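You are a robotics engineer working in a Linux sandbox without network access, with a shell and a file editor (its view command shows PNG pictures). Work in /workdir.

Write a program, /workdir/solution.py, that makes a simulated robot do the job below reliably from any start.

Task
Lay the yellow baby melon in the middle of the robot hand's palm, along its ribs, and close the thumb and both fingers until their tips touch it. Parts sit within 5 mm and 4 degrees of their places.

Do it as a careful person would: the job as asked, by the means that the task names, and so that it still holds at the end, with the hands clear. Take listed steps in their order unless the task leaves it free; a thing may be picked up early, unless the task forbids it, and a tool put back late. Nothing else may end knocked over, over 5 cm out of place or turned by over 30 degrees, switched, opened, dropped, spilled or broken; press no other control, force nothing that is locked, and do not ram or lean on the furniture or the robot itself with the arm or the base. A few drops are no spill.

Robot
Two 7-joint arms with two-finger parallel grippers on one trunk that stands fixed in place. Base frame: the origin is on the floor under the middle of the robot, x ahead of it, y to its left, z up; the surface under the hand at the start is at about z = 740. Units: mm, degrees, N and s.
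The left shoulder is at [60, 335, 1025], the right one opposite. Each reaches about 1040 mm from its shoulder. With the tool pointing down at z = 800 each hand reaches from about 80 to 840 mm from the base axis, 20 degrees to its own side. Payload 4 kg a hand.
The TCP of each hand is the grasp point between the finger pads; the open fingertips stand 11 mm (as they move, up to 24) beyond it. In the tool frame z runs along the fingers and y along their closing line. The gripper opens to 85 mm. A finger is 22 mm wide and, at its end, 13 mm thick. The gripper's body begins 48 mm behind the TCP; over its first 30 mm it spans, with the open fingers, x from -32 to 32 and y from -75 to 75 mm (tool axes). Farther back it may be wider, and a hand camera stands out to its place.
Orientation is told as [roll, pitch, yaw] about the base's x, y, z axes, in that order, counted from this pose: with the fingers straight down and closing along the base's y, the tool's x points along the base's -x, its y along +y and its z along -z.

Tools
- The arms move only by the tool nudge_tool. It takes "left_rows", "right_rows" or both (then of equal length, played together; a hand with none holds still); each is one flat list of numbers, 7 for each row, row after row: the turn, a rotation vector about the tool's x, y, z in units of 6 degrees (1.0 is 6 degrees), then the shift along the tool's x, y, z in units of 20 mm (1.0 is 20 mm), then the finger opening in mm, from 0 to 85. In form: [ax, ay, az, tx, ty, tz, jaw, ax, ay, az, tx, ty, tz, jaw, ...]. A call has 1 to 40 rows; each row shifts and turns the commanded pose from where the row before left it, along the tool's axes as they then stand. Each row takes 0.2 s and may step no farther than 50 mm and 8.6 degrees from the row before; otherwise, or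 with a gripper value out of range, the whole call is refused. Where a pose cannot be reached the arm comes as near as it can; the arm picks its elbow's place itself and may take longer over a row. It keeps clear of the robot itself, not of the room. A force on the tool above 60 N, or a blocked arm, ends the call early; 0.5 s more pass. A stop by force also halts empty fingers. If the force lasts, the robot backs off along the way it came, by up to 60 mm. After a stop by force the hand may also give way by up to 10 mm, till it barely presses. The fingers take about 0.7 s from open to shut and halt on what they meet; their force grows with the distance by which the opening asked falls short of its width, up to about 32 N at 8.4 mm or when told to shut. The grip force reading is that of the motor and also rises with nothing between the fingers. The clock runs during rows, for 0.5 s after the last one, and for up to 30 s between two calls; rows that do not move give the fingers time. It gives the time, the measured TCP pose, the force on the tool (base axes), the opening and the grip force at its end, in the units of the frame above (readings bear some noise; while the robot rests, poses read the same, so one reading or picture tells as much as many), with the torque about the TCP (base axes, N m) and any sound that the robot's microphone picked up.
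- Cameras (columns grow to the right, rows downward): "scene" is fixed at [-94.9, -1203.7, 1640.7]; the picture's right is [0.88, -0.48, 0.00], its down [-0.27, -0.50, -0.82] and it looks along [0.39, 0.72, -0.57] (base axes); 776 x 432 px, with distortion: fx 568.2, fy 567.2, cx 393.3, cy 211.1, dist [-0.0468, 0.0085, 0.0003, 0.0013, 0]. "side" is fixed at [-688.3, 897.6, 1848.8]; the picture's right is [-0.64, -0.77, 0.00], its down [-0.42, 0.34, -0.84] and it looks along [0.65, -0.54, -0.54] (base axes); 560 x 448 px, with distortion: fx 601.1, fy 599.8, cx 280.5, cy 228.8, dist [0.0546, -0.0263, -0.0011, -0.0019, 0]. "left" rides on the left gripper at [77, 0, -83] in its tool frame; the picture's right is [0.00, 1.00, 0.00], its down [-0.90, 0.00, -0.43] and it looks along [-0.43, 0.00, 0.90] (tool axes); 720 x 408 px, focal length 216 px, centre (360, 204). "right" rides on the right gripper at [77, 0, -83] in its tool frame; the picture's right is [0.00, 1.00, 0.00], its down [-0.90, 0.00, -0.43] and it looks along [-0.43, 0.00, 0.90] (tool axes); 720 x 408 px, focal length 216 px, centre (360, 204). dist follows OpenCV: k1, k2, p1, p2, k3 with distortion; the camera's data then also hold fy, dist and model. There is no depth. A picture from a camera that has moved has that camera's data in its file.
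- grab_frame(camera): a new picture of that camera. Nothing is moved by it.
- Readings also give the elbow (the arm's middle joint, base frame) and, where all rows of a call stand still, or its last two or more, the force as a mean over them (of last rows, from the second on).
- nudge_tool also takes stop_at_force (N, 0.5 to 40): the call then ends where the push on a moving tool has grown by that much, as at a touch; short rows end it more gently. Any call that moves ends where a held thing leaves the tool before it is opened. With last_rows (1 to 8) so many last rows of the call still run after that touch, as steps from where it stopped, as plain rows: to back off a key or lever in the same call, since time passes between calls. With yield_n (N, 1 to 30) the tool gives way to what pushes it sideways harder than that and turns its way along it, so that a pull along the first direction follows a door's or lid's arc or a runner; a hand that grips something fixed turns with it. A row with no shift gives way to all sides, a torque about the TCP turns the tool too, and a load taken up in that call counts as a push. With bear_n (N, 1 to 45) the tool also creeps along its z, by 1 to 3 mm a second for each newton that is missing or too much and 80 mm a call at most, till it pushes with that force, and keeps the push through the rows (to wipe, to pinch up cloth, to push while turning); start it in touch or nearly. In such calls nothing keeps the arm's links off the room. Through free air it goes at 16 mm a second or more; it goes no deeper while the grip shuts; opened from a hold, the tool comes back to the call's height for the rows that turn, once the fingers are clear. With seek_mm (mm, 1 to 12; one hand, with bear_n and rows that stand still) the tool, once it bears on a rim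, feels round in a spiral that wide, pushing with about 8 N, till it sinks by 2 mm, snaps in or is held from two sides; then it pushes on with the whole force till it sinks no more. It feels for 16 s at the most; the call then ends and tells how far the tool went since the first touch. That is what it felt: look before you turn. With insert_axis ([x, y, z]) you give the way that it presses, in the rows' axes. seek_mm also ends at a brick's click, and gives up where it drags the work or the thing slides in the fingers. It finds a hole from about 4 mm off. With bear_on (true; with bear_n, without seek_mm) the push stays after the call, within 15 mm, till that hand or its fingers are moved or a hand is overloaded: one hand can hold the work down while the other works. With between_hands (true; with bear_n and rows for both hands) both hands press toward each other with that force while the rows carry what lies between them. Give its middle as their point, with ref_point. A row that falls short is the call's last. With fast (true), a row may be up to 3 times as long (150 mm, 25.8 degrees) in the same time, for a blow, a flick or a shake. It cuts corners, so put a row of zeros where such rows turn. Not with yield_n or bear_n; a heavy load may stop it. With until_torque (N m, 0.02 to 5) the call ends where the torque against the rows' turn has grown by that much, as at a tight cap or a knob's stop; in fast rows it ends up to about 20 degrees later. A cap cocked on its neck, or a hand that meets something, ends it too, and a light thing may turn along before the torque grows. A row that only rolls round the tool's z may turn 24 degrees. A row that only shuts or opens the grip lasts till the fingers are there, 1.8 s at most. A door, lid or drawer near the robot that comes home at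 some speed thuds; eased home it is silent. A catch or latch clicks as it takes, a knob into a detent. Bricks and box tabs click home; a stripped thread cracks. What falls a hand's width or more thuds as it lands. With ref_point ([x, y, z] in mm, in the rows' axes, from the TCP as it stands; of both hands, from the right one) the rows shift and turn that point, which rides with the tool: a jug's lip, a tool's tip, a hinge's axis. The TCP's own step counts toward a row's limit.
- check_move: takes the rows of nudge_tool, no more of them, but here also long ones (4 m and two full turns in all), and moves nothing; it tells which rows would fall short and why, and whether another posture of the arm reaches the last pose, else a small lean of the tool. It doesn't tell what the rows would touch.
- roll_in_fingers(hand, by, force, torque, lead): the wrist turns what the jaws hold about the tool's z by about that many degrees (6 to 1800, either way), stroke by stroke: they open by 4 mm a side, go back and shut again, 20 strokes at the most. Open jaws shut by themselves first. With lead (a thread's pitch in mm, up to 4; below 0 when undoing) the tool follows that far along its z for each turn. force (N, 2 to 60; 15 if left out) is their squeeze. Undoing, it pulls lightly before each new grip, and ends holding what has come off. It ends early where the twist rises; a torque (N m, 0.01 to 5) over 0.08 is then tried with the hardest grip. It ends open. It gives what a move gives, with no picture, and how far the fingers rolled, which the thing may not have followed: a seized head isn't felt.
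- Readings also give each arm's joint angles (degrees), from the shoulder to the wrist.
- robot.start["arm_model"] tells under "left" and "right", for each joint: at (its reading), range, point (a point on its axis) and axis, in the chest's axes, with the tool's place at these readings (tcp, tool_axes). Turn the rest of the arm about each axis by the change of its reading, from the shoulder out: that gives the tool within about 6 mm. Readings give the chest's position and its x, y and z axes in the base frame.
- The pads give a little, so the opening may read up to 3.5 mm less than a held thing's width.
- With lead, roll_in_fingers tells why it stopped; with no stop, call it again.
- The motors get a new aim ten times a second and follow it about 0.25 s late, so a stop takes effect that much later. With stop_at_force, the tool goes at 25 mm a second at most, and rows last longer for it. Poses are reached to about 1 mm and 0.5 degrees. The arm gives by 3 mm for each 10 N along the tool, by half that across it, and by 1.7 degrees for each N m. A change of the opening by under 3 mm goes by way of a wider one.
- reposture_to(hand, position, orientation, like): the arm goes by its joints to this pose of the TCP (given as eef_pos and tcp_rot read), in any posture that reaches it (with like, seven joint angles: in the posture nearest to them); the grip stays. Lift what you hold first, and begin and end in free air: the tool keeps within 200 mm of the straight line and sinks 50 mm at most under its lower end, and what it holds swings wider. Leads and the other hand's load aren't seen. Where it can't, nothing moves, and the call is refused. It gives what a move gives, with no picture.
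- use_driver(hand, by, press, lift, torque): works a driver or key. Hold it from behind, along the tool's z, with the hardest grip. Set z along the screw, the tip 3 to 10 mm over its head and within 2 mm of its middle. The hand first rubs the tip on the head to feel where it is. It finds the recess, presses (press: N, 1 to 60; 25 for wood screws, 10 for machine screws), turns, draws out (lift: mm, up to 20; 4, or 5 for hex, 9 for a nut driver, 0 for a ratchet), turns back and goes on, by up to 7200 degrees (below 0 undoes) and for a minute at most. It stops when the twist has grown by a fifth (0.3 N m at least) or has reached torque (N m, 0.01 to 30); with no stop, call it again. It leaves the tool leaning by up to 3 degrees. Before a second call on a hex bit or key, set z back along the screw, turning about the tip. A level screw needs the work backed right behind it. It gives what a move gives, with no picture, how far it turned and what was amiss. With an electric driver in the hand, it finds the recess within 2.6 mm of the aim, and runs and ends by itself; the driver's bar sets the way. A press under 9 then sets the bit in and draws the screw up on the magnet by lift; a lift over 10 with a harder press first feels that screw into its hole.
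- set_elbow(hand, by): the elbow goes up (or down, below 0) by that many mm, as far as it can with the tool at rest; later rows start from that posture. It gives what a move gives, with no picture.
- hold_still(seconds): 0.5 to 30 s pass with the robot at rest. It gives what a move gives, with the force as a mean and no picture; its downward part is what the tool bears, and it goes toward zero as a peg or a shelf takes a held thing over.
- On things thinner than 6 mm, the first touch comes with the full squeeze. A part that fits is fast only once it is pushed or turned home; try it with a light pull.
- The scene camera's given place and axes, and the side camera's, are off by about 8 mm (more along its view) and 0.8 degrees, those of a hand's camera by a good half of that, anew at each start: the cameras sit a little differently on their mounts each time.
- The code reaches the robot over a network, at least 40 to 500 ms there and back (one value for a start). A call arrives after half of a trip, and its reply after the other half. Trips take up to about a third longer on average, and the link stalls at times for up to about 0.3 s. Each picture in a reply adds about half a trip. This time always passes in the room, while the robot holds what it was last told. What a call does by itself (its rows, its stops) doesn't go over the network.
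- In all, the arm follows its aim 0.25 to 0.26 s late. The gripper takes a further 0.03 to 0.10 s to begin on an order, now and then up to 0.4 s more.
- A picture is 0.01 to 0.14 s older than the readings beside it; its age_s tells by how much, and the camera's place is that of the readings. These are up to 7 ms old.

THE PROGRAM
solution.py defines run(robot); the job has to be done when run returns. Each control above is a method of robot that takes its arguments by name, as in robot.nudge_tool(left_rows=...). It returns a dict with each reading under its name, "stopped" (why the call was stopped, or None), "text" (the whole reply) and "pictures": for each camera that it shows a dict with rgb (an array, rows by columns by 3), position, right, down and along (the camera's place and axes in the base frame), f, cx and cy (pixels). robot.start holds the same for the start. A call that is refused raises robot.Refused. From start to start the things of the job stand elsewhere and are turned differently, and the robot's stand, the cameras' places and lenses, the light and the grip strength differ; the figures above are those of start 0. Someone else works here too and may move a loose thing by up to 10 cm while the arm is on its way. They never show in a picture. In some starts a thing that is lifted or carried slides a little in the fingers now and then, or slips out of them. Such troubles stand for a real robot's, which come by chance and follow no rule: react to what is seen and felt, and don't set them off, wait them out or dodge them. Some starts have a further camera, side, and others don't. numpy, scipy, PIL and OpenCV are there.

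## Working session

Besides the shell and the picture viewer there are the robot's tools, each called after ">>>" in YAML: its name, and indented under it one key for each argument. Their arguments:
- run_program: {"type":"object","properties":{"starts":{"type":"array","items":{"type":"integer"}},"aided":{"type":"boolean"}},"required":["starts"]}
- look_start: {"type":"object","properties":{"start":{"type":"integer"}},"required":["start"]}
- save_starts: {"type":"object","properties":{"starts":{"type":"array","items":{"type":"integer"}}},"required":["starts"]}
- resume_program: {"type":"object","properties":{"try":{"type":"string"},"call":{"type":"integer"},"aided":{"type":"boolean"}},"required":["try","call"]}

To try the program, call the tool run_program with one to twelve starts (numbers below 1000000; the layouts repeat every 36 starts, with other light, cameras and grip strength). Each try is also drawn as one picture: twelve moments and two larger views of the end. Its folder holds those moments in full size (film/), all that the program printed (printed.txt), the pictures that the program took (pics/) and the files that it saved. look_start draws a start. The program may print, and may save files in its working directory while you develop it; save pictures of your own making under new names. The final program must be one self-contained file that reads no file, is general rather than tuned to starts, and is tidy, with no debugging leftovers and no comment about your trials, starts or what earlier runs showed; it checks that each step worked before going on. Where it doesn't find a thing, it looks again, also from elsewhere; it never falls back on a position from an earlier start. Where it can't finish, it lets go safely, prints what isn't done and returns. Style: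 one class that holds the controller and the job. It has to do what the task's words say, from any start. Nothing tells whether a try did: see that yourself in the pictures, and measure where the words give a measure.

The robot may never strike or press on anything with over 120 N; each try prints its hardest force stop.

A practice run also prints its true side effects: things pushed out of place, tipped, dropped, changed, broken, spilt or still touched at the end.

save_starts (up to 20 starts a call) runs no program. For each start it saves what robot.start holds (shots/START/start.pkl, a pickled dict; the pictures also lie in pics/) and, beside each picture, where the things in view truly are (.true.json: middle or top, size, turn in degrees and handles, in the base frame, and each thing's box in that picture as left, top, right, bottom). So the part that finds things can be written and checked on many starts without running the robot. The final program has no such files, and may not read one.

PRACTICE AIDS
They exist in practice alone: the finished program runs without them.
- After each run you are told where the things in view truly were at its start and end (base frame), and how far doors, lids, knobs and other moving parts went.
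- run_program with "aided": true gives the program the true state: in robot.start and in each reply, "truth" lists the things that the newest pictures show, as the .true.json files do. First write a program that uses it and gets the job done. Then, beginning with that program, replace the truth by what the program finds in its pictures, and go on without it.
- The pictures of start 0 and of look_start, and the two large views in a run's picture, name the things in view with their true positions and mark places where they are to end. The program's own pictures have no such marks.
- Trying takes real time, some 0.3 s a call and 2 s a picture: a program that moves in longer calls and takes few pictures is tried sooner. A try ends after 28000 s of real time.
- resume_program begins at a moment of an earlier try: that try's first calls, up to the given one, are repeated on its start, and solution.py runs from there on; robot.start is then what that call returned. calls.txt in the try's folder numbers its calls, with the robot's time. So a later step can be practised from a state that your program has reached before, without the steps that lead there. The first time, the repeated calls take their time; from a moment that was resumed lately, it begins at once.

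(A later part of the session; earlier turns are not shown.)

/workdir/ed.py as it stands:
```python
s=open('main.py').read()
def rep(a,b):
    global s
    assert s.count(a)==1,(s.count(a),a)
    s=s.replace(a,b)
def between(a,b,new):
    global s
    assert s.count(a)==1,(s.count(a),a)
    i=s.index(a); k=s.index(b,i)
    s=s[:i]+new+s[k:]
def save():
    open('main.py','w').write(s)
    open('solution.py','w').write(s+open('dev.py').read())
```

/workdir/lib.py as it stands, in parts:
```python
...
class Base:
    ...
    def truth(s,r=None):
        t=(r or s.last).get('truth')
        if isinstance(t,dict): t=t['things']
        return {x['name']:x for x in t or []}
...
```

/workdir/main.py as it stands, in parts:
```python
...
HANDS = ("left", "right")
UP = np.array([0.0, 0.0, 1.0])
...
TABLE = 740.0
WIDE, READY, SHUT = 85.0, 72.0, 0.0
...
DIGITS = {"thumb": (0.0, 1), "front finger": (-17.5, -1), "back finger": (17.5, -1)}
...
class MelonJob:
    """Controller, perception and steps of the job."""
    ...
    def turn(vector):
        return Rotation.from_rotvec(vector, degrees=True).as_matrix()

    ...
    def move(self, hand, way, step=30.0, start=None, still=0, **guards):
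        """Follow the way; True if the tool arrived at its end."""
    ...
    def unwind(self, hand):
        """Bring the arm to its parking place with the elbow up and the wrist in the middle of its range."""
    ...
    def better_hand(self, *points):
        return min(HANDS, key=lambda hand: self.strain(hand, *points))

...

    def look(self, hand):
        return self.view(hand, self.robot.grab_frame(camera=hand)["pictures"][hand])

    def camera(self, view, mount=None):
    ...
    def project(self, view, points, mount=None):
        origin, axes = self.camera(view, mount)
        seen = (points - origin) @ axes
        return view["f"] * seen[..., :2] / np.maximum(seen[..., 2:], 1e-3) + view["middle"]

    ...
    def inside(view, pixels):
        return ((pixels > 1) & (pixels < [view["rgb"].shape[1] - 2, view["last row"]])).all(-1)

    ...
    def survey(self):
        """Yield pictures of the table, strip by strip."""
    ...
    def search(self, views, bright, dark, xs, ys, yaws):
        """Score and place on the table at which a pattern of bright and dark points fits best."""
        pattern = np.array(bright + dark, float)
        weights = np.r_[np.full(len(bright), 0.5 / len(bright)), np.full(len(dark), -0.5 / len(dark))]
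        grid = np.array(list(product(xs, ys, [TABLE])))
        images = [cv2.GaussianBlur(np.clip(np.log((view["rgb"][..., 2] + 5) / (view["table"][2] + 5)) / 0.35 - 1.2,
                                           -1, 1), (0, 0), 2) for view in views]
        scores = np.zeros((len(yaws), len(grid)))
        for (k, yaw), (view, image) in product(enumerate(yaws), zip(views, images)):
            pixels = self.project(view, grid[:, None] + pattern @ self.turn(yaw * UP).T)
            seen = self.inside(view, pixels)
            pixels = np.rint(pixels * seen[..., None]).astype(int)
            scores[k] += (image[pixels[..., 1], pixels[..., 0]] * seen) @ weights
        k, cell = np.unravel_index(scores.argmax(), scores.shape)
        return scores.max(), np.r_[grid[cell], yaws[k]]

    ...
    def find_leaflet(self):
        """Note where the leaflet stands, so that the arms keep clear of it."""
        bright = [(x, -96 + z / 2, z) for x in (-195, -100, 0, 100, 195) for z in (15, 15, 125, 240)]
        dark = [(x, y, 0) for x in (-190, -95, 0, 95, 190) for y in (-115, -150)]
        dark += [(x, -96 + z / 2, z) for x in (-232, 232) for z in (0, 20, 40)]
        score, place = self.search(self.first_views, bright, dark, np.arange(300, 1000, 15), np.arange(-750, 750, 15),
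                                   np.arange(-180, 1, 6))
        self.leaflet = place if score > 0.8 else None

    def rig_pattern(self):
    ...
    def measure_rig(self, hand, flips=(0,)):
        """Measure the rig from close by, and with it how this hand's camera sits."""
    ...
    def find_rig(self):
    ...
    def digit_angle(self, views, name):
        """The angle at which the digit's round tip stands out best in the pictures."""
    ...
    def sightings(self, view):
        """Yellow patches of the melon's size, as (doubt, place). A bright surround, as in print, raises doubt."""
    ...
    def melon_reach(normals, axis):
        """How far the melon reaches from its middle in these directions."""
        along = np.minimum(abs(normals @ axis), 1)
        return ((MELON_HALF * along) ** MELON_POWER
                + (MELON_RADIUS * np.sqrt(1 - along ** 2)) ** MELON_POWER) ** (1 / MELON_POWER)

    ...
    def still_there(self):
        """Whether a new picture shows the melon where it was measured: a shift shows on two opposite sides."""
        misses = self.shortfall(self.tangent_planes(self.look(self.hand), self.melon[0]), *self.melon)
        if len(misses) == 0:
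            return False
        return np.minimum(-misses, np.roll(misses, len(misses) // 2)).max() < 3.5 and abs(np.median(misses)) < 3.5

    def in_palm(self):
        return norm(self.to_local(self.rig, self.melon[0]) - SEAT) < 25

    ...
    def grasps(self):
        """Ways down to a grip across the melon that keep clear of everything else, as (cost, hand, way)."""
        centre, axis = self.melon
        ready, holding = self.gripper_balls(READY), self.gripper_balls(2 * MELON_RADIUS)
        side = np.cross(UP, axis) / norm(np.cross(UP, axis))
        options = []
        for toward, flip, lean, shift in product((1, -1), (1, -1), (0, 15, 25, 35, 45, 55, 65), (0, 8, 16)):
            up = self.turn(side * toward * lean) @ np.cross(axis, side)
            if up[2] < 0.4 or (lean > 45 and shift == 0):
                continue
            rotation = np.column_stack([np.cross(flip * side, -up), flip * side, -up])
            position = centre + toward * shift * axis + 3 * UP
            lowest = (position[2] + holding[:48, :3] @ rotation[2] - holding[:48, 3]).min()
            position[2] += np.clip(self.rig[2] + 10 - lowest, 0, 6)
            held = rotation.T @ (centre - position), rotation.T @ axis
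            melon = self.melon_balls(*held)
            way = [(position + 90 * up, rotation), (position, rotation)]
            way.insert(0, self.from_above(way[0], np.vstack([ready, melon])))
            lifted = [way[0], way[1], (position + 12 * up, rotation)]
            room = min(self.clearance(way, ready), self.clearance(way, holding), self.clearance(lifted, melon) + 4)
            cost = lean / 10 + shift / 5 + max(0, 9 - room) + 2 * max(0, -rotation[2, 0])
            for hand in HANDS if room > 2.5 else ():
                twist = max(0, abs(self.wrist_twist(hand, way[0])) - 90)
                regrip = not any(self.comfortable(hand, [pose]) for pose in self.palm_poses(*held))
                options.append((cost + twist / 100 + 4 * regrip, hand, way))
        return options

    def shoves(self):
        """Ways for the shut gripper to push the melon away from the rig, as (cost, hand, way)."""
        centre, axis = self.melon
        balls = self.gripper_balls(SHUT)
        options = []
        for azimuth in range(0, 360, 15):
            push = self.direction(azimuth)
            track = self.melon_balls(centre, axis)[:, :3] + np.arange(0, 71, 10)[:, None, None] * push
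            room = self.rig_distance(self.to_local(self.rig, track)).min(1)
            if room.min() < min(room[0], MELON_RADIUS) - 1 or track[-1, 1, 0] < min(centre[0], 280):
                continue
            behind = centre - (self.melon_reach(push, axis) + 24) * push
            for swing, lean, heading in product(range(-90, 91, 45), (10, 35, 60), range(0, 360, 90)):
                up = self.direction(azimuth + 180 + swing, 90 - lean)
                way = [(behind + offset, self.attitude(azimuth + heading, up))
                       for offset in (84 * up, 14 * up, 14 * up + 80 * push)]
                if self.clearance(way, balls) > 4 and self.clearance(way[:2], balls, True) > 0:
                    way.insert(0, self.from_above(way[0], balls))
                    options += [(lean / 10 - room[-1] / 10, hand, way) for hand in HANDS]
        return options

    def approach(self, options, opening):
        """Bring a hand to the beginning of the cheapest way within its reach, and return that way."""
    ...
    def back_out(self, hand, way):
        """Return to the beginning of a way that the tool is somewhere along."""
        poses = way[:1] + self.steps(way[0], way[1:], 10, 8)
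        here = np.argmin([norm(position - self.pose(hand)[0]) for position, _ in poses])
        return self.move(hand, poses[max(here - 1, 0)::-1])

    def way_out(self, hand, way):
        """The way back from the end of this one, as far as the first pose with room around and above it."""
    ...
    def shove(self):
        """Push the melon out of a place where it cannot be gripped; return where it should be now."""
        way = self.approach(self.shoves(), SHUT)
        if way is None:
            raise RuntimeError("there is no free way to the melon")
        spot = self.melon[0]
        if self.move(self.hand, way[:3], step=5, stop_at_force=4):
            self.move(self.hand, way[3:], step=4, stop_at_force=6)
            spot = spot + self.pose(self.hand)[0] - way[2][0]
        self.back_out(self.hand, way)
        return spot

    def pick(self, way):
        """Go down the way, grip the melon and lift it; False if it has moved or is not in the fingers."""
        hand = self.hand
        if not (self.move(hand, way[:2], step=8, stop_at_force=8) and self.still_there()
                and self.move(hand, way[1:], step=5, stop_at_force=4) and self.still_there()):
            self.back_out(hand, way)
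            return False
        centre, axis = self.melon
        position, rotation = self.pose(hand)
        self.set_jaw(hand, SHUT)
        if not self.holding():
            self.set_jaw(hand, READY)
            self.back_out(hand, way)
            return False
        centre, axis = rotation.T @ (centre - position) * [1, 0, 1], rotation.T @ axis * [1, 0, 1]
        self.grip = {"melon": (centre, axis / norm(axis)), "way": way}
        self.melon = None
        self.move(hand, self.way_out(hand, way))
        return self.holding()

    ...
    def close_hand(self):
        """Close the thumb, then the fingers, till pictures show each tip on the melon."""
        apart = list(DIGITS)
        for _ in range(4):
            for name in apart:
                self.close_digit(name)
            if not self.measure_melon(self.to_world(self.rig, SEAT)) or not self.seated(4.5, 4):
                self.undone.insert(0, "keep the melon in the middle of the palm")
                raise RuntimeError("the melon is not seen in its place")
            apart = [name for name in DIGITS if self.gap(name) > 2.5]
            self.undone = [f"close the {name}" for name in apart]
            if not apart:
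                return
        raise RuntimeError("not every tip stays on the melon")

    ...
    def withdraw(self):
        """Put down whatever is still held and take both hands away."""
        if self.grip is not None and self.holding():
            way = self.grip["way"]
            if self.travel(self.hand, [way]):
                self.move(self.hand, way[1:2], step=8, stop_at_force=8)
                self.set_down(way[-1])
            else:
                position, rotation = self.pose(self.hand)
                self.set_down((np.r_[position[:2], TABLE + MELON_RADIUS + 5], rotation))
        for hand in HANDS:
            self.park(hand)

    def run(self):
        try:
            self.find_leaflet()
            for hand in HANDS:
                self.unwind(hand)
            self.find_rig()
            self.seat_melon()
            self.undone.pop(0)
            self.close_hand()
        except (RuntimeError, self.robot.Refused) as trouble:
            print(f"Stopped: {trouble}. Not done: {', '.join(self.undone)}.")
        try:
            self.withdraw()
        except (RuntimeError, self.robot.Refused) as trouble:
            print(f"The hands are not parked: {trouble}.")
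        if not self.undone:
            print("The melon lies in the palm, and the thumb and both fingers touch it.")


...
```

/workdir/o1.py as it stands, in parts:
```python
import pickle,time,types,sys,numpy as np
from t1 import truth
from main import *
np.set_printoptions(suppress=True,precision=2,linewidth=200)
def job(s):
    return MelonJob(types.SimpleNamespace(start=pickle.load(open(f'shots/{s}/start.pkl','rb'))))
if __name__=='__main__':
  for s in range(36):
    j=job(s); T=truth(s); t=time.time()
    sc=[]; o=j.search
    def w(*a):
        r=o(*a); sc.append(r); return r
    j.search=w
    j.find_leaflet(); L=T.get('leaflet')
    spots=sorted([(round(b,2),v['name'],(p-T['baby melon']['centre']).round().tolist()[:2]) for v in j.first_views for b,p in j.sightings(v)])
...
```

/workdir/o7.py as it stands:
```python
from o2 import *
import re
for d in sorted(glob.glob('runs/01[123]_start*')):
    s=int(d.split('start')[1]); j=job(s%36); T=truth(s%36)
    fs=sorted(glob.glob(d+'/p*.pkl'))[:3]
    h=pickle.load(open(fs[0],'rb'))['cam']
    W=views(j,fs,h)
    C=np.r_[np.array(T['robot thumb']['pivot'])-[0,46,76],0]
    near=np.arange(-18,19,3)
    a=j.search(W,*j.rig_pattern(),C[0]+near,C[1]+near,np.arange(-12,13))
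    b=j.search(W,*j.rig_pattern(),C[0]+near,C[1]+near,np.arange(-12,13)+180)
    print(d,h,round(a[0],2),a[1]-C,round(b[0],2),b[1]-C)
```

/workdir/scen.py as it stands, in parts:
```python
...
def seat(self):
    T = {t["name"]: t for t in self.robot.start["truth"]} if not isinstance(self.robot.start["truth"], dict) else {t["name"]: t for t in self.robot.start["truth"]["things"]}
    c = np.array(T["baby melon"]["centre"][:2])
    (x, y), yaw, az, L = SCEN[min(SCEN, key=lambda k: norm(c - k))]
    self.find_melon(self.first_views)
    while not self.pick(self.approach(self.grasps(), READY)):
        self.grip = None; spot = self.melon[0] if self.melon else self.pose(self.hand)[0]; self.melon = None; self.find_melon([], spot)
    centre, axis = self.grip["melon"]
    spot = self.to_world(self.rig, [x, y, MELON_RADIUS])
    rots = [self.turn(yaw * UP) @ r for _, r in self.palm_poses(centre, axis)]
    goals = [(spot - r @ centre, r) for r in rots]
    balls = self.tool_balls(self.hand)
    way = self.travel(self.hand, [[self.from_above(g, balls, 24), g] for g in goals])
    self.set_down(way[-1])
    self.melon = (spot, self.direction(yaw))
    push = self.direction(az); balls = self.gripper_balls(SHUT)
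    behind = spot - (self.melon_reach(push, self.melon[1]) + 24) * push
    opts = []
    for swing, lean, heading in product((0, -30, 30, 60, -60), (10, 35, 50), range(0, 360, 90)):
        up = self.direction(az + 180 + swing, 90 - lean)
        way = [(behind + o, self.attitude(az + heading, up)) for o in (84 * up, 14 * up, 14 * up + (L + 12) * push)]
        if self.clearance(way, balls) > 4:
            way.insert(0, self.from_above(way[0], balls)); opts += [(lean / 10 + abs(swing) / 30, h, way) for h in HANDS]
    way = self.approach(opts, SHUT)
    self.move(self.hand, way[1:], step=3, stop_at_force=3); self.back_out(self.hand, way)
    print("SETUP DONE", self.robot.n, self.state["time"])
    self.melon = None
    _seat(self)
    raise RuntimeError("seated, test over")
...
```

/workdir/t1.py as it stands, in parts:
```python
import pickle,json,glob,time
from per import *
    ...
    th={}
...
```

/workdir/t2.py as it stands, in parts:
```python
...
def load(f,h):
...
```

```bash
cd /workdir; python - <<'E'
from ed import *
rep("(self.melon_reach(push, axis) + 24) * push","(self.melon_reach(push, axis) + 32) * push")
rep("14 * up + 80 * push)]","14 * up + 88 * push)]")
rep('''        self.grip = None
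        self.angles''','''        self.grip = None
        self.blocked = 0
        self.angles''')
rep("for hand in HANDS if room > 2.5 else ():","for hand in HANDS if room > 2.5 + 3 * self.blocked else ():")
rep('''and self.still_there()):
            self.back_out(hand, way)
            return False
''','''and self.still_there()):
            self.blocked += bool(self.state["stopped"]) and not self.in_palm()
            self.back_out(hand, way)
            return False
''')
rep('''        self.melon = None
        self.move(hand, self.way_out(hand, way))''','''        self.melon, self.blocked = None, 0
        self.move(hand, self.way_out(hand, way))''')
rep('''        way = self.approach(self.shoves(), SHUT)
''','''        way = None if self.in_palm() else self.approach(self.shoves(), SHUT)
''')
rep('''        """Close the thumb, then the fingers, till pictures show each tip on the melon."""
        apart = list(DIGITS)
''','''        """Close the digits till pictures show each tip on the melon. The thumb yields to the fingers: press it again."""
        apart = [*DIGITS, "thumb"]
''')
save()
E
grep -h "stopped" runs/01[1-5]*/log.txt | grep -v " 3[0-9] \[\| 2[0-9] \[.*force on" | cut -c1-220 | head -20
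cat > o10.py <<'E'
from o1 import *
for s in range(36):
    st=pickle.load(open(f'shots/{s}/start.pkl','rb')); st['pictures'].pop('side')
    j=MelonJob(types.SimpleNamespace(start=st)); T=truth(s)
    sc=[]; o=j.search
    def w(*a):
        r=o(*a); sc.append(r); return r
    j.search=w
    j.find_leaflet(); L=T.get('leaflet')
    spots=sorted([(round(b,2),v['name'],(p-T['baby melon']['centre']).round().tolist()[:2]) for v in j.first_views for b,p in j.sightings(v)])
    print(s,round(sc[0][0],2),sc[0][1]-np.r_[L['centre'][:2],740,L['yaw']] if L else ('?',sc[0][1]),spots[:2],flush=True)
E
python o10.py
```

```text
     229 t 397.4 r 14 [422.4, -77.0, 841.2] [0.2, -26.5, -179.7] F [1.1, 0.1, 1.5] o 0.1 j [40, 49, 24, 80, -26, 81, -9] e 1299 stopped in row 9 (right hand): the held thing left the tool;  ([400.0, -78.0, 767.0], -177.0
     58 t 129.6 l 10 [429.0, -23.3, 943.7] [-0.1, -3.2, -179.7] F [0.0, -0.5, -0.4] o 0.0 j [29, 36, -24, 78, 12, 71, -53] e 1365 stopped in row 10 (left hand): the held thing left the tool;  ([388.0, -21.0, 852.0], -27.
     87 t 178.2 l 10 [384.8, -20.7, 943.7] [-0.1, 1.9, 154.2] F [0.4, 1.3, 0.2] o 0.1 j [27, 31, -32, 90, 19, 63, -38] e 1388 stopped in row 10 (left hand): the held thing left the tool;  ([449.0, 230.0, 40.0], 44.0, 56,
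     33 t 74.1 l 18 [368.4, -125.4, 895.4] [0.4, 0.6, 179.9] F [-0.5, 0.4, 0.0] o 0.0 j [46, 41, -18, 78, 14, 63, -66] e 1342 stopped in row 18 (left hand): the held thing left the tool;  ([470.0, -114.0, 781.0], 28.0, 1
     37 t 78.3 r 16 [420.1, -121.4, 861.7] [0.0, -0.1, -179.5] F [-0.3, 0.1, 0.4] o 53.4 j [12, 31, -26, 107, 18, 46, -46] e 1388 stopped in row 4 (right hand): the force on the tool changed  ([422.0, -121.0, 851.0], -17
     37 t 80.9 r 15 [420.2, -170.5, 863.9] [0.1, -0.3, -179.7] F [0.3, 0.7, 0.1] o 53.5 j [7, 28, -23, 111, 15, 44, -38] e 1398 stopped in row 3 (right hand): the force on the tool changed  ([417.0, -171.0, 851.0], 1.0, 
     37 t 88.6 l 14 [419.9, -71.3, 859.5] [-0.2, 0.0, -179.9] F [0.0, 0.9, 0.2] o 53.5 j [42, 42, -11, 82, 9, 57, -55] e 1339 stopped in row 4 (left hand): the force on the tool changed   ([424.0, -71.0, 850.0], -180.0, 
     37 t 79.7 l 16 [369.5, 124.9, 776.2] [0.1, 0.0, -0.1] F [-0.9, -0.3, 1.1] o 53.6 j [-6, 54, -61, 119, 65, 51, 85] e 1281 stopped in row 4 (left hand): the force on the tool changed   ([369.0, 125.0, 771.0], -180.0, 
     89 t 208.5 r 14 [418.6, -71.1, 858.8] [0.1, 45.1, -179.7] F [-0.6, -0.6, -0.7] o 52.7 j [66, 32, 7, 135, 106, 37, -163] e 1385 stopped in row 3 (right hand): the force on the tool changed  ([417.0, -71.0, 851.0], 1.
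     118 t 226.2 l 18 [310.8, -38.0, 896.3] [0.9, 20.7, 125.9] F [0.7, -0.8, -0.2] o 0.0 j [35, 20, -26, 120, 25, 22, -25] e 1419 stopped in row 9 (left hand): the held thing left the tool;   ([295.0, -16.0, 766.0], 100.
0 1.84 ('?', array([ 675., -465.,  740.,  -90.])) [(np.float64(0.04), 'left', [4.0, -5.0]), (np.float64(0.06), 'right', [2.0, 3.0])]
1 2.19 [-3. -5.  0. -1.] [(np.float64(0.05), 'left', [-5.0, 2.0]), (np.float64(0.05), 'right', [2.0, 4.0])]
2 1.76 [ 4.  1.  0. -2.] [(np.float64(0.04), 'left', [5.0, 3.0]), (np.float64(0.12), 'scene', [-4.0, -1.0])]
3 2.02 [10.  3.  0. -2.] [(np.float64(0.04), 'left', [-4.0, -3.0]), (np.float64(0.05), 'right', [-7.0, 10.0])]
4 1.52 [ 9. -7.  0.  1.] [(np.float64(0.04), 'left', [-0.0, -4.0]), (np.float64(0.06), 'right', [12.0, -2.0])]
5 1.75 [-7. -7.  0.  5.] [(np.float64(0.17), 'left', [3.0, -3.0]), (np.float64(0.23), 'scene', [-5.0, -15.0])]
6 1.34 [-216.  294.    0.  -15.] [(np.float64(0.04), 'left', [-1.0, -5.0]), (np.float64(0.18), 'scene', [6.0, -14.0])]
7 1.81 [-2.  0.  0. -2.] [(np.float64(0.05), 'right', [11.0, 1.0]), (np.float64(0.62), 'scene', [4.0, -17.0])]
8 1.69 [-8. -3.  0.  0.] [(np.float64(0.04), 'left', [-6.0, 2.0]), (np.float64(0.16), 'right', [-4.0, 15.0])]
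9 1.28 ('?', array([510.,  60., 740., -90.])) [(np.float64(0.58), 'right', [320.0, -442.0]), (np.float64(0.9), 'scene', [239.0, -517.0])]
10 1.12 [-281.  397.    0.    7.] [(np.float64(0.57), 'right', [214.0, -430.0])]
11 1.22 ('?', array([ 765., -345.,  740., -108.])) [(np.float64(0.04), 'left', [8.0, 1.0]), (np.float64(0.05), 'right', [7.0, 3.0])]
12 1.99 [ 2.  9.  0. -3.] [(np.float64(0.05), 'left', [-4.0, -4.0]), (np.float64(0.05), 'right', [-5.0, 1.0])]
13 2.13 [ 9. 11.  0. -2.] [(np.float64(0.05), 'left', [-1.0, 5.0]), (np.float64(0.16), 'scene', [0.0, -4.0])]
14 1.9 [-5. -5.  0. -2.] [(np.float64(0.04), 'left', [1.0, -1.0]), (np.float64(0.05), 'right', [-10.0, 1.0])]
15 1.18 ('?', array([525., 570., 740.,   0.])) [(np.float64(0.07), 'left', [-4.0, 1.0]), (np.float64(0.07), 'right', [-1.0, 10.0])]
16 1.84 [-3.  0.  0. -3.] [(np.float64(0.04), 'left', [-3.0, -5.0]), (np.float64(0.05), 'right', [-4.0, -1.0])]
17 1.78 [-3.  7.  0.  1.] [(np.float64(0.04), 'left', [-1.0, 1.0]), (np.float64(0.06), 'right', [-6.0, -5.0])]
18 1.25 [-14.  -2.   0.   6.] [(np.float64(0.05), 'left', [-1.0, -5.0]), (np.float64(0.19), 'right', [-6.0, 11.0])]
19 1.88 [13. 27.  0. -3.] [(np.float64(0.04), 'left', [3.0, -0.0]), (np.float64(0.62), 'right', [8.0, 2.0])]
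20 1.47 ('?', array([ 750., -360.,  740.,  -78.])) [(np.float64(0.04), 'left', [3.0, -3.0]), (np.float64(0.06), 'right', [0.0, 1.0])]
21 1.89 [ 6. -1.  0.  0.] [(np.float64(0.1), 'right', [3.0, 1.0]), (np.float64(0.16), 'left', [-1.0, 4.0])]
22 1.59 [ 6.  2.  0. -3.] [(np.float64(0.04), 'left', [-9.0, -5.0]), (np.float64(0.06), 'right', [0.0, 21.0])]
23 1.76 ('?', array([ 690., -450.,  740.,  -90.])) [(np.float64(0.04), 'left', [6.0, 2.0]), (np.float64(0.05), 'right', [-0.0, 4.0])]
24 1.97 [ 8.  2.  0. -1.] [(np.float64(0.05), 'left', [7.0, -1.0]), (np.float64(0.05), 'right', [-0.0, -1.0])]
25 1.48 [5. 1. 0. 3.] [(np.float64(0.13), 'left', [-1.0, -18.0]), (np.float64(0.26), 'right', [-0.0, 2.0])]
26 1.4 [-5. -4.  0.  0.] [(np.float64(0.16), 'right', [-4.0, -0.0]), (np.float64(0.23), 'left', [-8.0, 4.0])]
27 1.7 ('?', array([ 750., -420.,  740.,  -90.])) [(np.float64(0.05), 'right', [6.0, -1.0]), (np.float64(0.13), 'scene', [-0.0, -21.0])]
28 1.85 [ 7.  4.  0. -5.] [(np.float64(0.04), 'left', [-6.0, 6.0]), (np.float64(0.05), 'right', [-1.0, 14.0])]
29 1.73 [ -4. -10.   0.   2.] [(np.float64(0.05), 'left', [-2.0, -10.0]), (np.float64(0.08), 'scene', [-4.0, 1.0])]
30 1.8 [ 2. -4.  0.  0.] [(np.float64(0.1), 'left', [6.0, 4.0]), (np.float64(0.28), 'right', [5.0, -3.0])]
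31 1.93 ('?', array([ 675., -195.,  740., -102.])) [(np.float64(0.04), 'left', [-1.0, -5.0]), (np.float64(0.06), 'right', [2.0, 6.0])]
32 2.09 [ 4. -2.  0.  0.] [(np.float64(0.04), 'left', [3.0, 1.0]), (np.float64(0.1), 'right', [-3.0, -13.0])]
33 1.6 [ -5. -11.   0.   1.] [(np.float64(0.04), 'left', [-3.0, -7.0]), (np.float64(0.05), 'right', [-2.0, 22.0])]
34 1.33 [ 9. 12.  0.  0.] [(np.float64(0.05), 'left', [5.0, -5.0]), (np.float64(0.06), 'right', [-5.0, 1.0])]
35 2.12 ('?', array([ 705., -420.,  740.,  -90.])) [(np.float64(0.05), 'right', [-14.0, -14.0]), (np.float64(0.06), 'left', [-1.0, -3.0])]
```

```bash
cd /workdir; python - <<'E'
import pickle,numpy as np,cv2
rows=[]
for s in (6,9,10,15):
    st=pickle.load(open(f'shots/{s}/start.pkl','rb'))
    rows.append(np.hstack([cv2.resize(st['pictures'][c]['rgb'],(520,292)) for c in ('scene','left','right')]))
cv2.imwrite('v/a.png',np.vstack(rows)[...,::-1])
E
```

```text
(no output)
```

View /workdir/v/a.png

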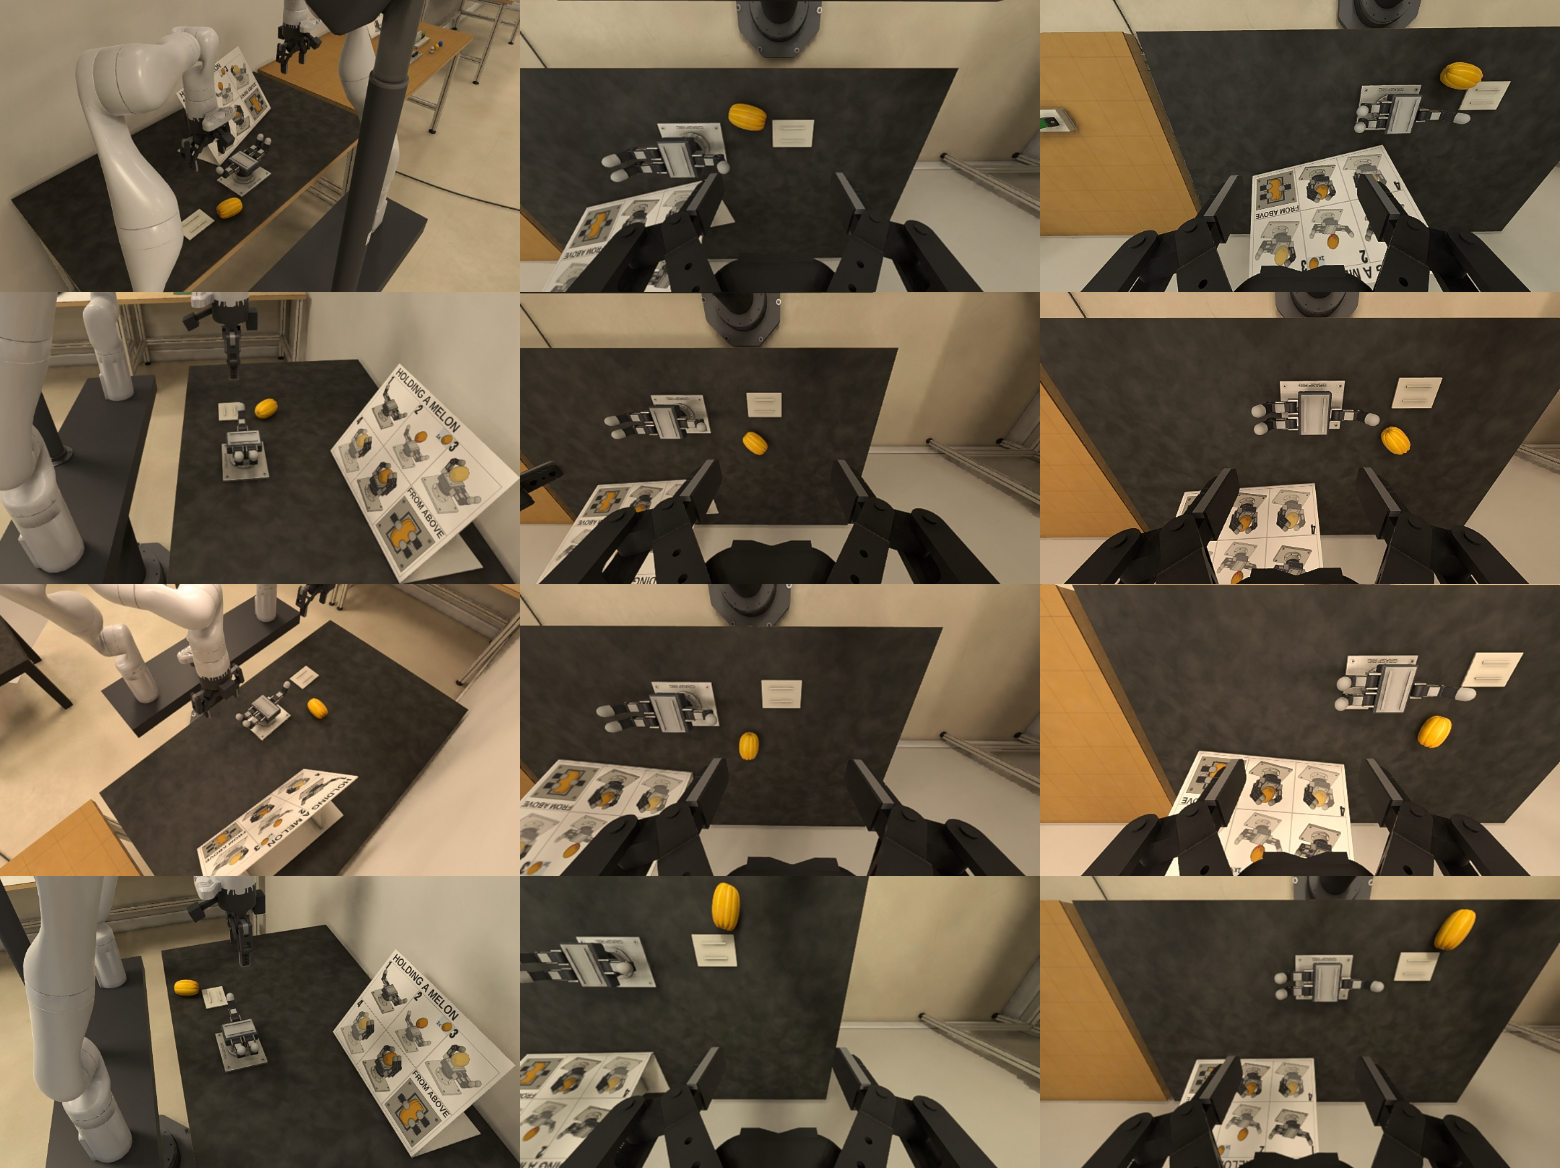

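```bash
cd /workdir; cat > o11.py <<'E'
from o1 import *
from multiprocessing import Pool
LE={0:(673,-474,-91),9:(750,-360,-90),11:(765,-345,-108),15:None,20:(750,-360,-78),23:(689,-456,-87),27:(750,-420,-90),31:(675,-195,-102),35:(705,-420,-90)}
def f(s):
    j=job(s); T=truth(s); L=T.get('leaflet')
    bright = [(x, -96 + z / 2, z) for x in (-195, -100, 0, 100, 195) for z in (15, 15, 125, 240)]
    dark = [(x, y, 0) for x in (-190, -95, 0, 95, 190) for y in (-115, -150)]
    dark += [(x, -96 + z / 2, z) for x in (-232, 232) for z in (0, 20, 40)]
    pattern=np.array(bright+dark,float); w=np.r_[np.full(len(bright), 0.5 / len(bright)), np.full(len(dark), -0.5 / len(dark))]
    xs,ys,yaws=np.arange(300,1000,15),np.arange(-750,750,15),np.arange(-180,1,6)
    grid=np.array(list(product(xs,ys,[TABLE])))
    S={};V={}
    for view in j.first_views:
        image=cv2.GaussianBlur(np.clip(np.log((view["rgb"][..., 2] + 5) / (view["table"][2] + 5)) / 0.35 - 1.2,-1, 1), (0, 0), 2)
        a=[];b=[]
        for yaw in yaws:
            px=j.project(view,grid[:,None]+pattern@j.turn(yaw*UP).T); seen=j.inside(view,px); px=np.rint(px*seen[...,None]).astype(int)
            a.append((image[px[...,1],px[...,0]]*seen)@w); b.append(seen@abs(w))
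        S[view['name']]=np.array(a);V[view['name']]=np.array(b)
    tot=sum(S.values()); k,c=np.unravel_index(tot.argmax(),tot.shape); ref=np.r_[grid[c][:2],yaws[k]]
    near=(norm(grid[:,:2]-ref[:2],axis=1)<90)[None]&(abs(yaws-ref[2])<25)[:,None]
    out=[]
    for names in (('scene','left','right','side'),('scene','left','right')):
        for bias in (0,0.3,0.45):
            t=sum(S[n]-bias*V[n] for n in names); out.append('%5.2f/%5.2f'%(t[near].max(),t[~near].max()))
        out.append('|')
    return f'{s} {ref} '+' '.join(out)
if __name__=='__main__':
    with Pool(2) as p:
        for r in p.imap(f,range(36)): print(r,flush=True)
E
OMP_NUM_THREADS=1 python o11.py
```

```text
0 [ 675. -465.  -90.]  2.39/ 2.07  1.41/ 1.04  0.92/ 0.52 |  1.84/ 1.59  1.16/ 0.89  0.82/ 0.54 |
1 [ 720. -360.  -90.]  2.38/ 1.90  1.35/ 0.88  0.83/ 0.37 |  2.19/ 1.64  1.46/ 0.91  1.10/ 0.54 |
2 [ 705. -375. -102.]  2.63/ 2.13  1.75/ 1.24  1.31/ 0.80 |  1.76/ 1.49  1.17/ 0.89  0.88/ 0.59 |
3 [ 645. -270.  -72.]  2.71/ 1.94  1.71/ 1.00  1.21/ 0.56 |  2.02/ 1.49  1.31/ 0.83  0.96/ 0.55 |
4 [ 690. -435. -102.]  2.29/ 1.78  1.48/ 1.01  1.07/ 0.62 |  1.52/ 1.14  0.99/ 0.65  0.73/ 0.40 |
5 [ 705. -435. -102.]  2.28/ 1.94  1.36/ 1.04  0.94/ 0.60 |  1.75/ 1.45  1.13/ 0.85  0.84/ 0.56 |
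6 [ 735. -390.  -78.]  1.96/ 1.72  1.21/ 0.81  0.84/ 0.49 |  1.13/ 1.34  0.67/ 0.56  0.44/ 0.26 |
7 [ 645. -315.  -90.]  2.49/ 2.10  1.56/ 1.11  1.09/ 0.62 |  1.81/ 1.55  1.15/ 0.87  0.82/ 0.52 |
8 [ 780. -525.  -90.]  2.43/ 1.97  1.57/ 1.10  1.14/ 0.66 |  1.69/ 1.38  1.13/ 0.81  0.84/ 0.52 |
9 [ 840. -240.  -84.]  1.63/ 1.51  1.04/ 0.79  0.75/ 0.47 |  0.88/ 1.28  0.60/ 0.52  0.46/ 0.32 |
10 [ 765. -300.  -96.]  1.72/ 1.52  1.02/ 0.86  0.67/ 0.53 |  1.01/ 1.12  0.62/ 0.52  0.42/ 0.33 |
11 [ 765. -345. -102.]  2.14/ 1.77  1.43/ 1.00  1.07/ 0.62 |  1.22/ 1.20  0.80/ 0.69  0.60/ 0.44 |
12 [ 600. -465.  -96.]  2.61/ 2.31  1.62/ 1.26  1.13/ 0.74 |  1.99/ 1.68  1.30/ 0.91  0.95/ 0.53 |
13 [ 645. -405.  -96.]  3.00/ 2.40  1.92/ 1.32  1.38/ 0.77 |  2.13/ 1.84  1.35/ 1.05  0.96/ 0.66 |
14 [ 735. -375.  -96.]  2.53/ 2.01  1.68/ 1.21  1.25/ 0.82 |  1.90/ 1.57  1.32/ 0.99  1.02/ 0.70 |
15 [ 810. -345.  -90.]  1.61/ 1.59  0.97/ 0.86  0.66/ 0.50 |  0.99/ 1.18  0.64/ 0.60  0.50/ 0.33 |
16 [ 600. -330.  -84.]  2.48/ 1.93  1.45/ 0.86  0.93/ 0.44 |  1.84/ 1.41  1.05/ 0.60  0.66/ 0.35 |
17 [ 630. -390.  -96.]  2.63/ 2.26  1.59/ 1.20  1.07/ 0.67 |  1.78/ 1.60  1.03/ 0.84  0.65/ 0.46 |
18 [ 750. -285. -108.]  1.91/ 1.72  1.10/ 0.86  0.69/ 0.43 |  1.25/ 1.14  0.71/ 0.58  0.46/ 0.30 |
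19 [ 630. -330.  -96.]  2.54/ 1.91  1.55/ 0.90  1.06/ 0.40 |  1.88/ 1.51  1.20/ 0.81  0.85/ 0.46 |
20 [ 750. -360.  -78.]  2.40/ 1.84  1.57/ 0.99  1.16/ 0.66 |  1.47/ 1.32  0.94/ 0.77  0.68/ 0.53 |
21 [ 645. -390.  -96.]  2.64/ 2.14  1.67/ 1.14  1.19/ 0.64 |  1.89/ 1.58  1.22/ 0.88  0.89/ 0.53 |
22 [ 645. -420.  -72.]  2.18/ 1.69  1.22/ 0.71  0.74/ 0.27 |  1.59/ 1.20  0.93/ 0.52  0.60/ 0.25 |
23 [ 690. -450.  -90.]  2.52/ 2.17  1.62/ 1.23  1.17/ 0.76 |  1.76/ 1.54  1.16/ 0.90  0.85/ 0.58 |
24 [ 615. -375.  -84.]  2.88/ 2.14  1.81/ 1.06  1.27/ 0.52 |  1.97/ 1.54  1.19/ 0.76  0.81/ 0.37 |
25 [ 720. -300.  -90.]  2.31/ 1.78  1.31/ 0.82  0.81/ 0.34 |  1.48/ 1.16  0.77/ 0.59  0.42/ 0.40 |
26 [ 720. -330.  -84.]  2.24/ 1.86  1.39/ 1.02  0.97/ 0.60 |  1.40/ 1.32  0.84/ 0.75  0.59/ 0.46 |
27 [ 750. -420.  -90.]  2.49/ 2.15  1.63/ 1.26  1.21/ 0.81 |  1.70/ 1.52  1.14/ 0.93  0.86/ 0.63 |
28 [ 630. -360.  -84.]  2.55/ 1.97  1.50/ 0.99  0.98/ 0.50 |  1.85/ 1.29  1.10/ 0.68  0.73/ 0.43 |
29 [ 720. -330. -108.]  2.22/ 1.94  1.33/ 1.02  0.89/ 0.56 |  1.73/ 1.50  1.14/ 0.88  0.85/ 0.57 |
30 [ 705. -165.  -72.]  2.61/ 2.01  1.70/ 1.04  1.25/ 0.55 |  1.80/ 1.52  1.19/ 0.85  0.89/ 0.51 |
31 [ 675. -195. -102.]  2.70/ 2.27  1.79/ 1.35  1.34/ 0.89 |  1.93/ 1.65  1.32/ 1.04  1.01/ 0.73 |
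32 [ 630. -225.  -96.]  2.69/ 2.01  1.64/ 0.97  1.12/ 0.45 |  2.09/ 1.62  1.34/ 0.87  0.97/ 0.50 |
33 [ 630. -465. -108.]  2.05/ 1.71  1.12/ 0.79  0.65/ 0.43 |  1.60/ 1.29  0.97/ 0.65  0.65/ 0.39 |
34 [ 735. -285.  -72.]  2.09/ 1.80  1.24/ 0.87  0.81/ 0.40 |  1.33/ 1.21  0.74/ 0.59  0.44/ 0.35 |
35 [ 705. -420.  -90.]  2.94/ 2.20  1.91/ 1.17  1.40/ 0.66 |  2.12/ 1.61  1.39/ 0.88  1.03/ 0.52 |
```

```bash
cd /workdir; python - <<'E'
from ed import *
rep('''        """Score and place on the table at which a pattern of bright and dark points fits best."""''',
'''        """Score and place at which a pattern of bright and dark points fits best. A miss counts more than a hit."""''')
rep('''            scores[k] += (image[pixels[..., 1], pixels[..., 0]] * seen) @ weights
''','''            scores[k] += (image[pixels[..., 1], pixels[..., 0]] * seen) @ weights - 0.45 * seen @ abs(weights)
''')
rep("self.leaflet = place if score > 0.8 else None","self.leaflet = place if score > 0.3 else None")
rep('''    def look(self, hand):
        return self.view(hand, self.robot.grab_frame(camera=hand)["pictures"][hand])
''','''    def look(self, name):
        return self.view(name, self.robot.grab_frame(camera=name)["pictures"][name])
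''')
rep('''            self.find_leaflet()
            for hand in HANDS:
                self.unwind(hand)
            self.find_rig()
''','''            for hand in HANDS:
                self.unwind(hand)
            self.first_views += [self.look(name) for name in self.robot.start["pictures"]]
            self.find_leaflet()
            self.find_rig()
''')
save()
E
cat > o12.py <<'E'
from o1 import *
from multiprocessing import Pool
def f(s):
    j=job(s); T=truth(s); C=np.r_[np.array(T['robot thumb']['pivot'])-[0,46,76],0]
    out=[]
    H=[v for v in j.first_views if v['name'] in HANDS]
    xs,ys,yaws=np.arange(200,760,10),np.arange(-500,510,10),np.arange(-180,180,10)
    for V in (H,H[:1],H[1:]):
        sc,r=j.search(V,*j.rig_pattern(),xs,ys,yaws)
        f=max(j.search(V,*j.rig_pattern(),xs,ys[abs(ys-C[1])>70],yaws)[0],j.search(V,*j.rig_pattern(),xs[abs(xs-C[0])>70],ys,yaws)[0]) if V is H else 0
        out.append('%5.2f %s %5.2f'%(sc,(r-C).round()[[0,1,3]].tolist(),f))
    return f'{s} '+' | '.join(out)
if __name__=='__main__':
    with Pool(2) as p:
        for r in p.imap(f,range(36)): print(r,flush=True)
E
OMP_NUM_THREADS=1 python o12.py
```

```text
0  0.61 [10.0, 0.0, 0.0]  0.11 |  0.43 [0.0, 0.0, 0.0]  0.00 |  0.21 [10.0, 0.0, 0.0]  0.00
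1  0.45 [0.0, 0.0, 0.0]  0.11 |  0.24 [0.0, 0.0, 0.0]  0.00 |  0.27 [-10.0, 0.0, 0.0]  0.00
2  0.44 [0.0, 0.0, 0.0]  0.10 |  0.31 [0.0, 0.0, 0.0]  0.00 |  0.15 [0.0, 0.0, 170.0]  0.00
3  0.42 [0.0, 0.0, 0.0]  0.06 |  0.40 [0.0, 10.0, 0.0]  0.00 |  0.21 [-10.0, -10.0, 0.0]  0.00
4  0.56 [10.0, 0.0, 0.0]  0.08 |  0.39 [10.0, 0.0, 0.0]  0.00 |  0.30 [10.0, -10.0, 0.0]  0.00
5  0.53 [0.0, 0.0, 0.0]  0.11 |  0.31 [0.0, 0.0, 0.0]  0.00 |  0.22 [0.0, 0.0, 0.0]  0.00
6  0.55 [0.0, 0.0, 0.0]  0.07 |  0.33 [0.0, 0.0, 0.0]  0.00 |  0.21 [0.0, -10.0, 170.0]  0.00
7  0.52 [0.0, 0.0, 0.0]  0.14 |  0.37 [0.0, 0.0, 0.0]  0.00 |  0.19 [0.0, -10.0, 0.0]  0.00
8  0.45 [0.0, 0.0, 0.0]  0.09 |  0.32 [0.0, 10.0, 0.0]  0.00 |  0.33 [-10.0, 0.0, 0.0]  0.00
9  0.70 [0.0, 0.0, 0.0]  0.11 |  0.39 [0.0, 0.0, 0.0]  0.00 |  0.30 [0.0, 0.0, 0.0]  0.00
10  0.65 [0.0, 10.0, 0.0]  0.09 |  0.35 [0.0, 10.0, 0.0]  0.00 |  0.31 [-10.0, 10.0, 0.0]  0.00
11  0.73 [10.0, 0.0, 0.0]  0.11 |  0.40 [0.0, 0.0, 0.0]  0.00 |  0.33 [10.0, 0.0, 0.0]  0.00
12  0.71 [0.0, 0.0, 0.0]  0.07 |  0.47 [0.0, 0.0, 0.0]  0.00 |  0.25 [-10.0, 0.0, 0.0]  0.00
13  0.31 [0.0, 10.0, 0.0]  0.08 |  0.28 [0.0, 0.0, 0.0]  0.00 |  0.17 [0.0, 10.0, 0.0]  0.00
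14  0.60 [0.0, 0.0, 0.0]  0.12 |  0.30 [-10.0, 0.0, 0.0]  0.00 |  0.31 [0.0, 0.0, 0.0]  0.00
15  0.64 [0.0, 0.0, 0.0]  0.08 |  0.44 [0.0, 0.0, 0.0]  0.00 |  0.20 [0.0, 0.0, 0.0]  0.00
16  0.34 [0.0, 0.0, 0.0]  0.07 |  0.24 [0.0, 0.0, 0.0]  0.00 |  0.20 [0.0, -10.0, 0.0]  0.00
17  0.73 [0.0, 0.0, 0.0]  0.08 |  0.49 [0.0, 0.0, 0.0]  0.00 |  0.24 [0.0, 0.0, 0.0]  0.00
18  0.44 [0.0, 0.0, 0.0]  0.10 |  0.45 [0.0, 10.0, 0.0]  0.00 |  0.25 [0.0, -10.0, 0.0]  0.00
19  0.34 [10.0, 0.0, 0.0]  0.13 |  0.22 [10.0, 0.0, 0.0]  0.00 |  0.14 [10.0, 10.0, 0.0]  0.00
20  0.55 [0.0, -10.0, 0.0]  0.12 |  0.45 [0.0, 0.0, 0.0]  0.00 |  0.26 [0.0, -20.0, 0.0]  0.00
21  0.63 [0.0, 0.0, 0.0]  0.15 |  0.43 [0.0, 0.0, 0.0]  0.00 |  0.20 [0.0, 0.0, 0.0]  0.00
22  0.43 [0.0, 0.0, 0.0]  0.10 |  0.45 [0.0, 10.0, 0.0]  0.00 |  0.09 [-10.0, -10.0, -170.0]  0.00
23  0.47 [0.0, 0.0, 0.0]  0.10 |  0.42 [0.0, 0.0, 0.0]  0.00 |  0.08 [230.0, -40.0, -110.0]  0.00
24  0.54 [0.0, 0.0, 0.0]  0.10 |  0.39 [0.0, 0.0, 0.0]  0.00 |  0.21 [10.0, 0.0, 0.0]  0.00
25  0.10 [290.0, 40.0, -30.0]  0.10 |  0.31 [0.0, 10.0, 0.0]  0.00 |  0.16 [0.0, -30.0, 0.0]  0.00
26  0.65 [0.0, 0.0, 0.0]  0.12 |  0.34 [0.0, 0.0, 0.0]  0.00 |  0.30 [0.0, 0.0, 0.0]  0.00
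27  0.53 [10.0, 0.0, 0.0]  0.14 |  0.44 [10.0, 0.0, 0.0]  0.00 |  0.18 [0.0, -10.0, 0.0]  0.00
28  0.52 [0.0, 10.0, 0.0]  0.07 |  0.38 [0.0, 0.0, 0.0]  0.00 |  0.18 [0.0, 10.0, 0.0]  0.00
29  0.42 [0.0, 0.0, 0.0]  0.10 |  0.36 [0.0, 0.0, 0.0]  0.00 |  0.25 [0.0, -20.0, 0.0]  0.00
30  0.54 [0.0, 0.0, 0.0]  0.12 |  0.37 [0.0, 0.0, 0.0]  0.00 |  0.36 [10.0, 10.0, 0.0]  0.00
31  0.41 [0.0, 0.0, 0.0]  0.10 |  0.34 [10.0, 0.0, 0.0]  0.00 |  0.13 [0.0, -10.0, 0.0]  0.00
32  0.52 [0.0, 0.0, 0.0]  0.13 |  0.35 [0.0, -10.0, 0.0]  0.00 |  0.35 [10.0, 0.0, 0.0]  0.00
33  0.27 [-10.0, 10.0, 0.0]  0.12 |  0.37 [0.0, 10.0, 0.0]  0.00 |  0.11 [0.0, -20.0, 0.0]  0.00
34  0.56 [0.0, 0.0, 0.0]  0.13 |  0.40 [0.0, 10.0, 0.0]  0.00 |  0.33 [0.0, -10.0, 0.0]  0.00
35  0.66 [0.0, 0.0, 0.0]  0.10 |  0.35 [-10.0, 0.0, 0.0]  0.00 |  0.33 [0.0, 0.0, 0.0]  0.00
```

```bash
cd /workdir; python - <<'E'
from ed import *
between('''    def find_rig(self):''','''    def digit_angle(''','''    def spot_rig(self, view):
        return self.search([view], *self.rig_pattern(), np.arange(200, 760, 10), np.arange(-500, 510, 10),
                           np.arange(-180, 180, 10))

    def find_rig(self):
        """Measure the rig where the first pictures show it best, or else where a survey of the table does."""
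        spots = [spot for view in self.first_views for spot in self.sightings(view)]
        melon = [min(spots, key=lambda spot: spot[0])[1]] if spots else []
        first = sorted((self.spot_rig(view) for view in self.first_views if view["name"] in HANDS),
                       key=lambda found: -found[0])
        for score, rig in chain(first[:2], map(self.spot_rig, self.survey())):
            if score > 0.15:
                self.rig = rig
                self.hand = self.better_hand(rig[:3], *melon)
                if self.measure_rig(self.hand, (0, 180)):
                    return
        raise RuntimeError("the robot hand was not found")

''')
save()
E
sed -i "s/runs\/01\[123\]_start/runs\/01[1234]_start/" o7.py; python o7.py | awk '{print}' | cut -c1-100
cat > noside.py <<'E'

_init = MelonJob.__init__
def init(self, robot):
    robot.start["pictures"].pop("side", None)
    _init(self, robot)
MelonJob.__init__ = init
_fl = MelonJob.find_leaflet
def fl(self):
    o = self.search
    def w(*a):
        r = o(*a); print("leaflet", round(r[0], 2), r[1]); return r
    self.search = w; _fl(self); del self.search
    print("rig", [(round(s, 2), r.tolist()) for s, r in (self.spot_rig(v) for v in self.first_views if v["name"] in HANDS)])
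MelonJob.find_leaflet = fl
E
cat main.py dev.py noside.py > solution.py
```

```text
runs/011_start40 right 0.91 [ 3.  6.  0. -1.] 0.53 [  0.  -3.   0. 189.]
runs/011_start42 right 1.07 [0. 3. 0. 1.] 0.48 [  3.  -3.   0. 190.]
runs/011_start49 right 0.97 [0. 0. 0. 1.] 0.4 [  3.   0.   0. 188.]
runs/011_start55 left 0.96 [3. 3. 0. 0.] 0.39 [  0.   0.   0. 190.]
runs/011_start66 left 0.93 [3. 0. 0. 1.] 0.4 [  6.   3.   0. 189.]
runs/011_start71 left 1.05 [0. 0. 0. 1.] 0.53 [  0.  -3.   0. 188.]
runs/012_start38 right 0.81 [0. 0. 0. 1.] 0.29 [ -3.  -3.   0. 188.]
runs/012_start41 right 0.73 [ 0. -3.  0.  1.] 0.31 [  0.  -6.   0. 186.]
runs/012_start43 left 0.96 [0. 0. 0. 1.] 0.32 [  0.   0.   0. 169.]
runs/012_start44 right 1.08 [ 3.  3.  0. -1.] 0.57 [  0.   0.   0. 188.]
runs/012_start49 right 0.97 [0. 0. 0. 0.] 0.39 [  0.  -3.   0. 187.]
runs/012_start51 right 0.87 [0. 0. 0. 1.] 0.41 [ -6.  -3.   0. 188.]
runs/012_start57 left 0.96 [3. 0. 0. 0.] 0.41 [  6.   0.   0. 188.]
runs/012_start60 right 0.73 [ 0.  0.  0. -1.] 0.39 [ -3.  -3.   0. 189.]
runs/012_start63 right 0.8 [-3.  0.  0. -3.] 0.5 [  0.  -3.   0. 190.]
runs/012_start66 left 0.9 [3. 0. 0. 1.] 0.39 [  6.   0.   0. 189.]
runs/012_start67 left 0.91 [0. 0. 0. 1.] 0.46 [  3.  -3.   0. 187.]
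runs/012_start70 left 0.94 [-3.  3.  0.  1.] 0.42 [ -3.   0.   0. 190.]
runs/013_start37 left 0.66 [-3.  0.  0. -1.] 0.17 [ -6.   0.   0. 168.]
runs/013_start39 left 1.08 [ 3. -6.  0.  0.] 0.47 [ -3.  -3.   0. 169.]
runs/013_start41 right 0.82 [0. 0. 0. 1.] 0.3 [  0.  -3.   0. 186.]
runs/013_start43 right 0.5 [3. 3. 0. 2.] 0.11 [  3.   0.   0. 172.]
runs/013_start45 left 0.85 [-3.  3.  0. -1.] 0.34 [  0.   0.   0. 186.]
runs/013_start46 left 0.97 [0. 0. 0. 0.] 0.47 [ -3.  -3.   0. 190.]
runs/013_start47 left 0.98 [0. 3. 0. 1.] 0.41 [ -3.   0.   0. 189.]
runs/013_start48 left 0.82 [ 0. -3.  0.  2.] 0.42 [ -3.  -3.   0. 170.]
runs/013_start49 right 1.0 [0. 0. 0. 1.] 0.41 [  0.  -6.   0. 173.]
runs/013_start50 left 0.66 [ 0. -3.  0.  0.] 0.28 [  0.  -3.   0. 182.]
runs/013_start52 right 1.14 [0. 3. 0. 0.] 0.56 [  0.   0.   0. 191.]
runs/013_start53 left 0.91 [0. 3. 0. 0.] 0.36 [  0.   0.   0. 190.]
runs/014_start39 left 1.07 [ 3. -6.  0. -1.] 0.48 [  0.  -3.   0. 170.]
runs/014_start49 right 1.0 [0. 0. 0. 1.] 0.42 [  0.  -6.   0. 173.]
runs/014_start54 right 0.82 [0. 0. 0. 1.] 0.29 [  0.  -3.   0. 188.]
runs/014_start56 left 1.0 [0. 3. 0. 2.] 0.52 [  3.  -3.   0. 189.]
runs/014_start58 left 1.01 [-3.  0.  0.  2.] 0.5 [ -3.   0.   0. 169.]
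runs/014_start59 left 1.01 [3. 3. 0. 0.] 0.45 [  0.   0.   0. 189.]
runs/014_start61 right 0.97 [0. 0. 0. 1.] 0.53 [  0.  -3.   0. 189.]
runs/014_start62 right 1.06 [0. 0. 0. 1.] 0.58 [  3.   0.   0. 188.]
runs/014_start64 right 1.0 [0. 3. 0. 1.] 0.45 [  0.   0.   0. 188.]
runs/014_start65 right 1.04 [0. 3. 0. 2.] 0.49 [  0.  -3.   0. 189.]
runs/014_start68 left 0.87 [ 0.  0.  0. -2.] 0.34 [ -3.   0.   0. 190.]
runs/014_start69 left 0.93 [ 0. -3.  0.  0.] 0.35 [  0.  -3.   0. 190.]
```

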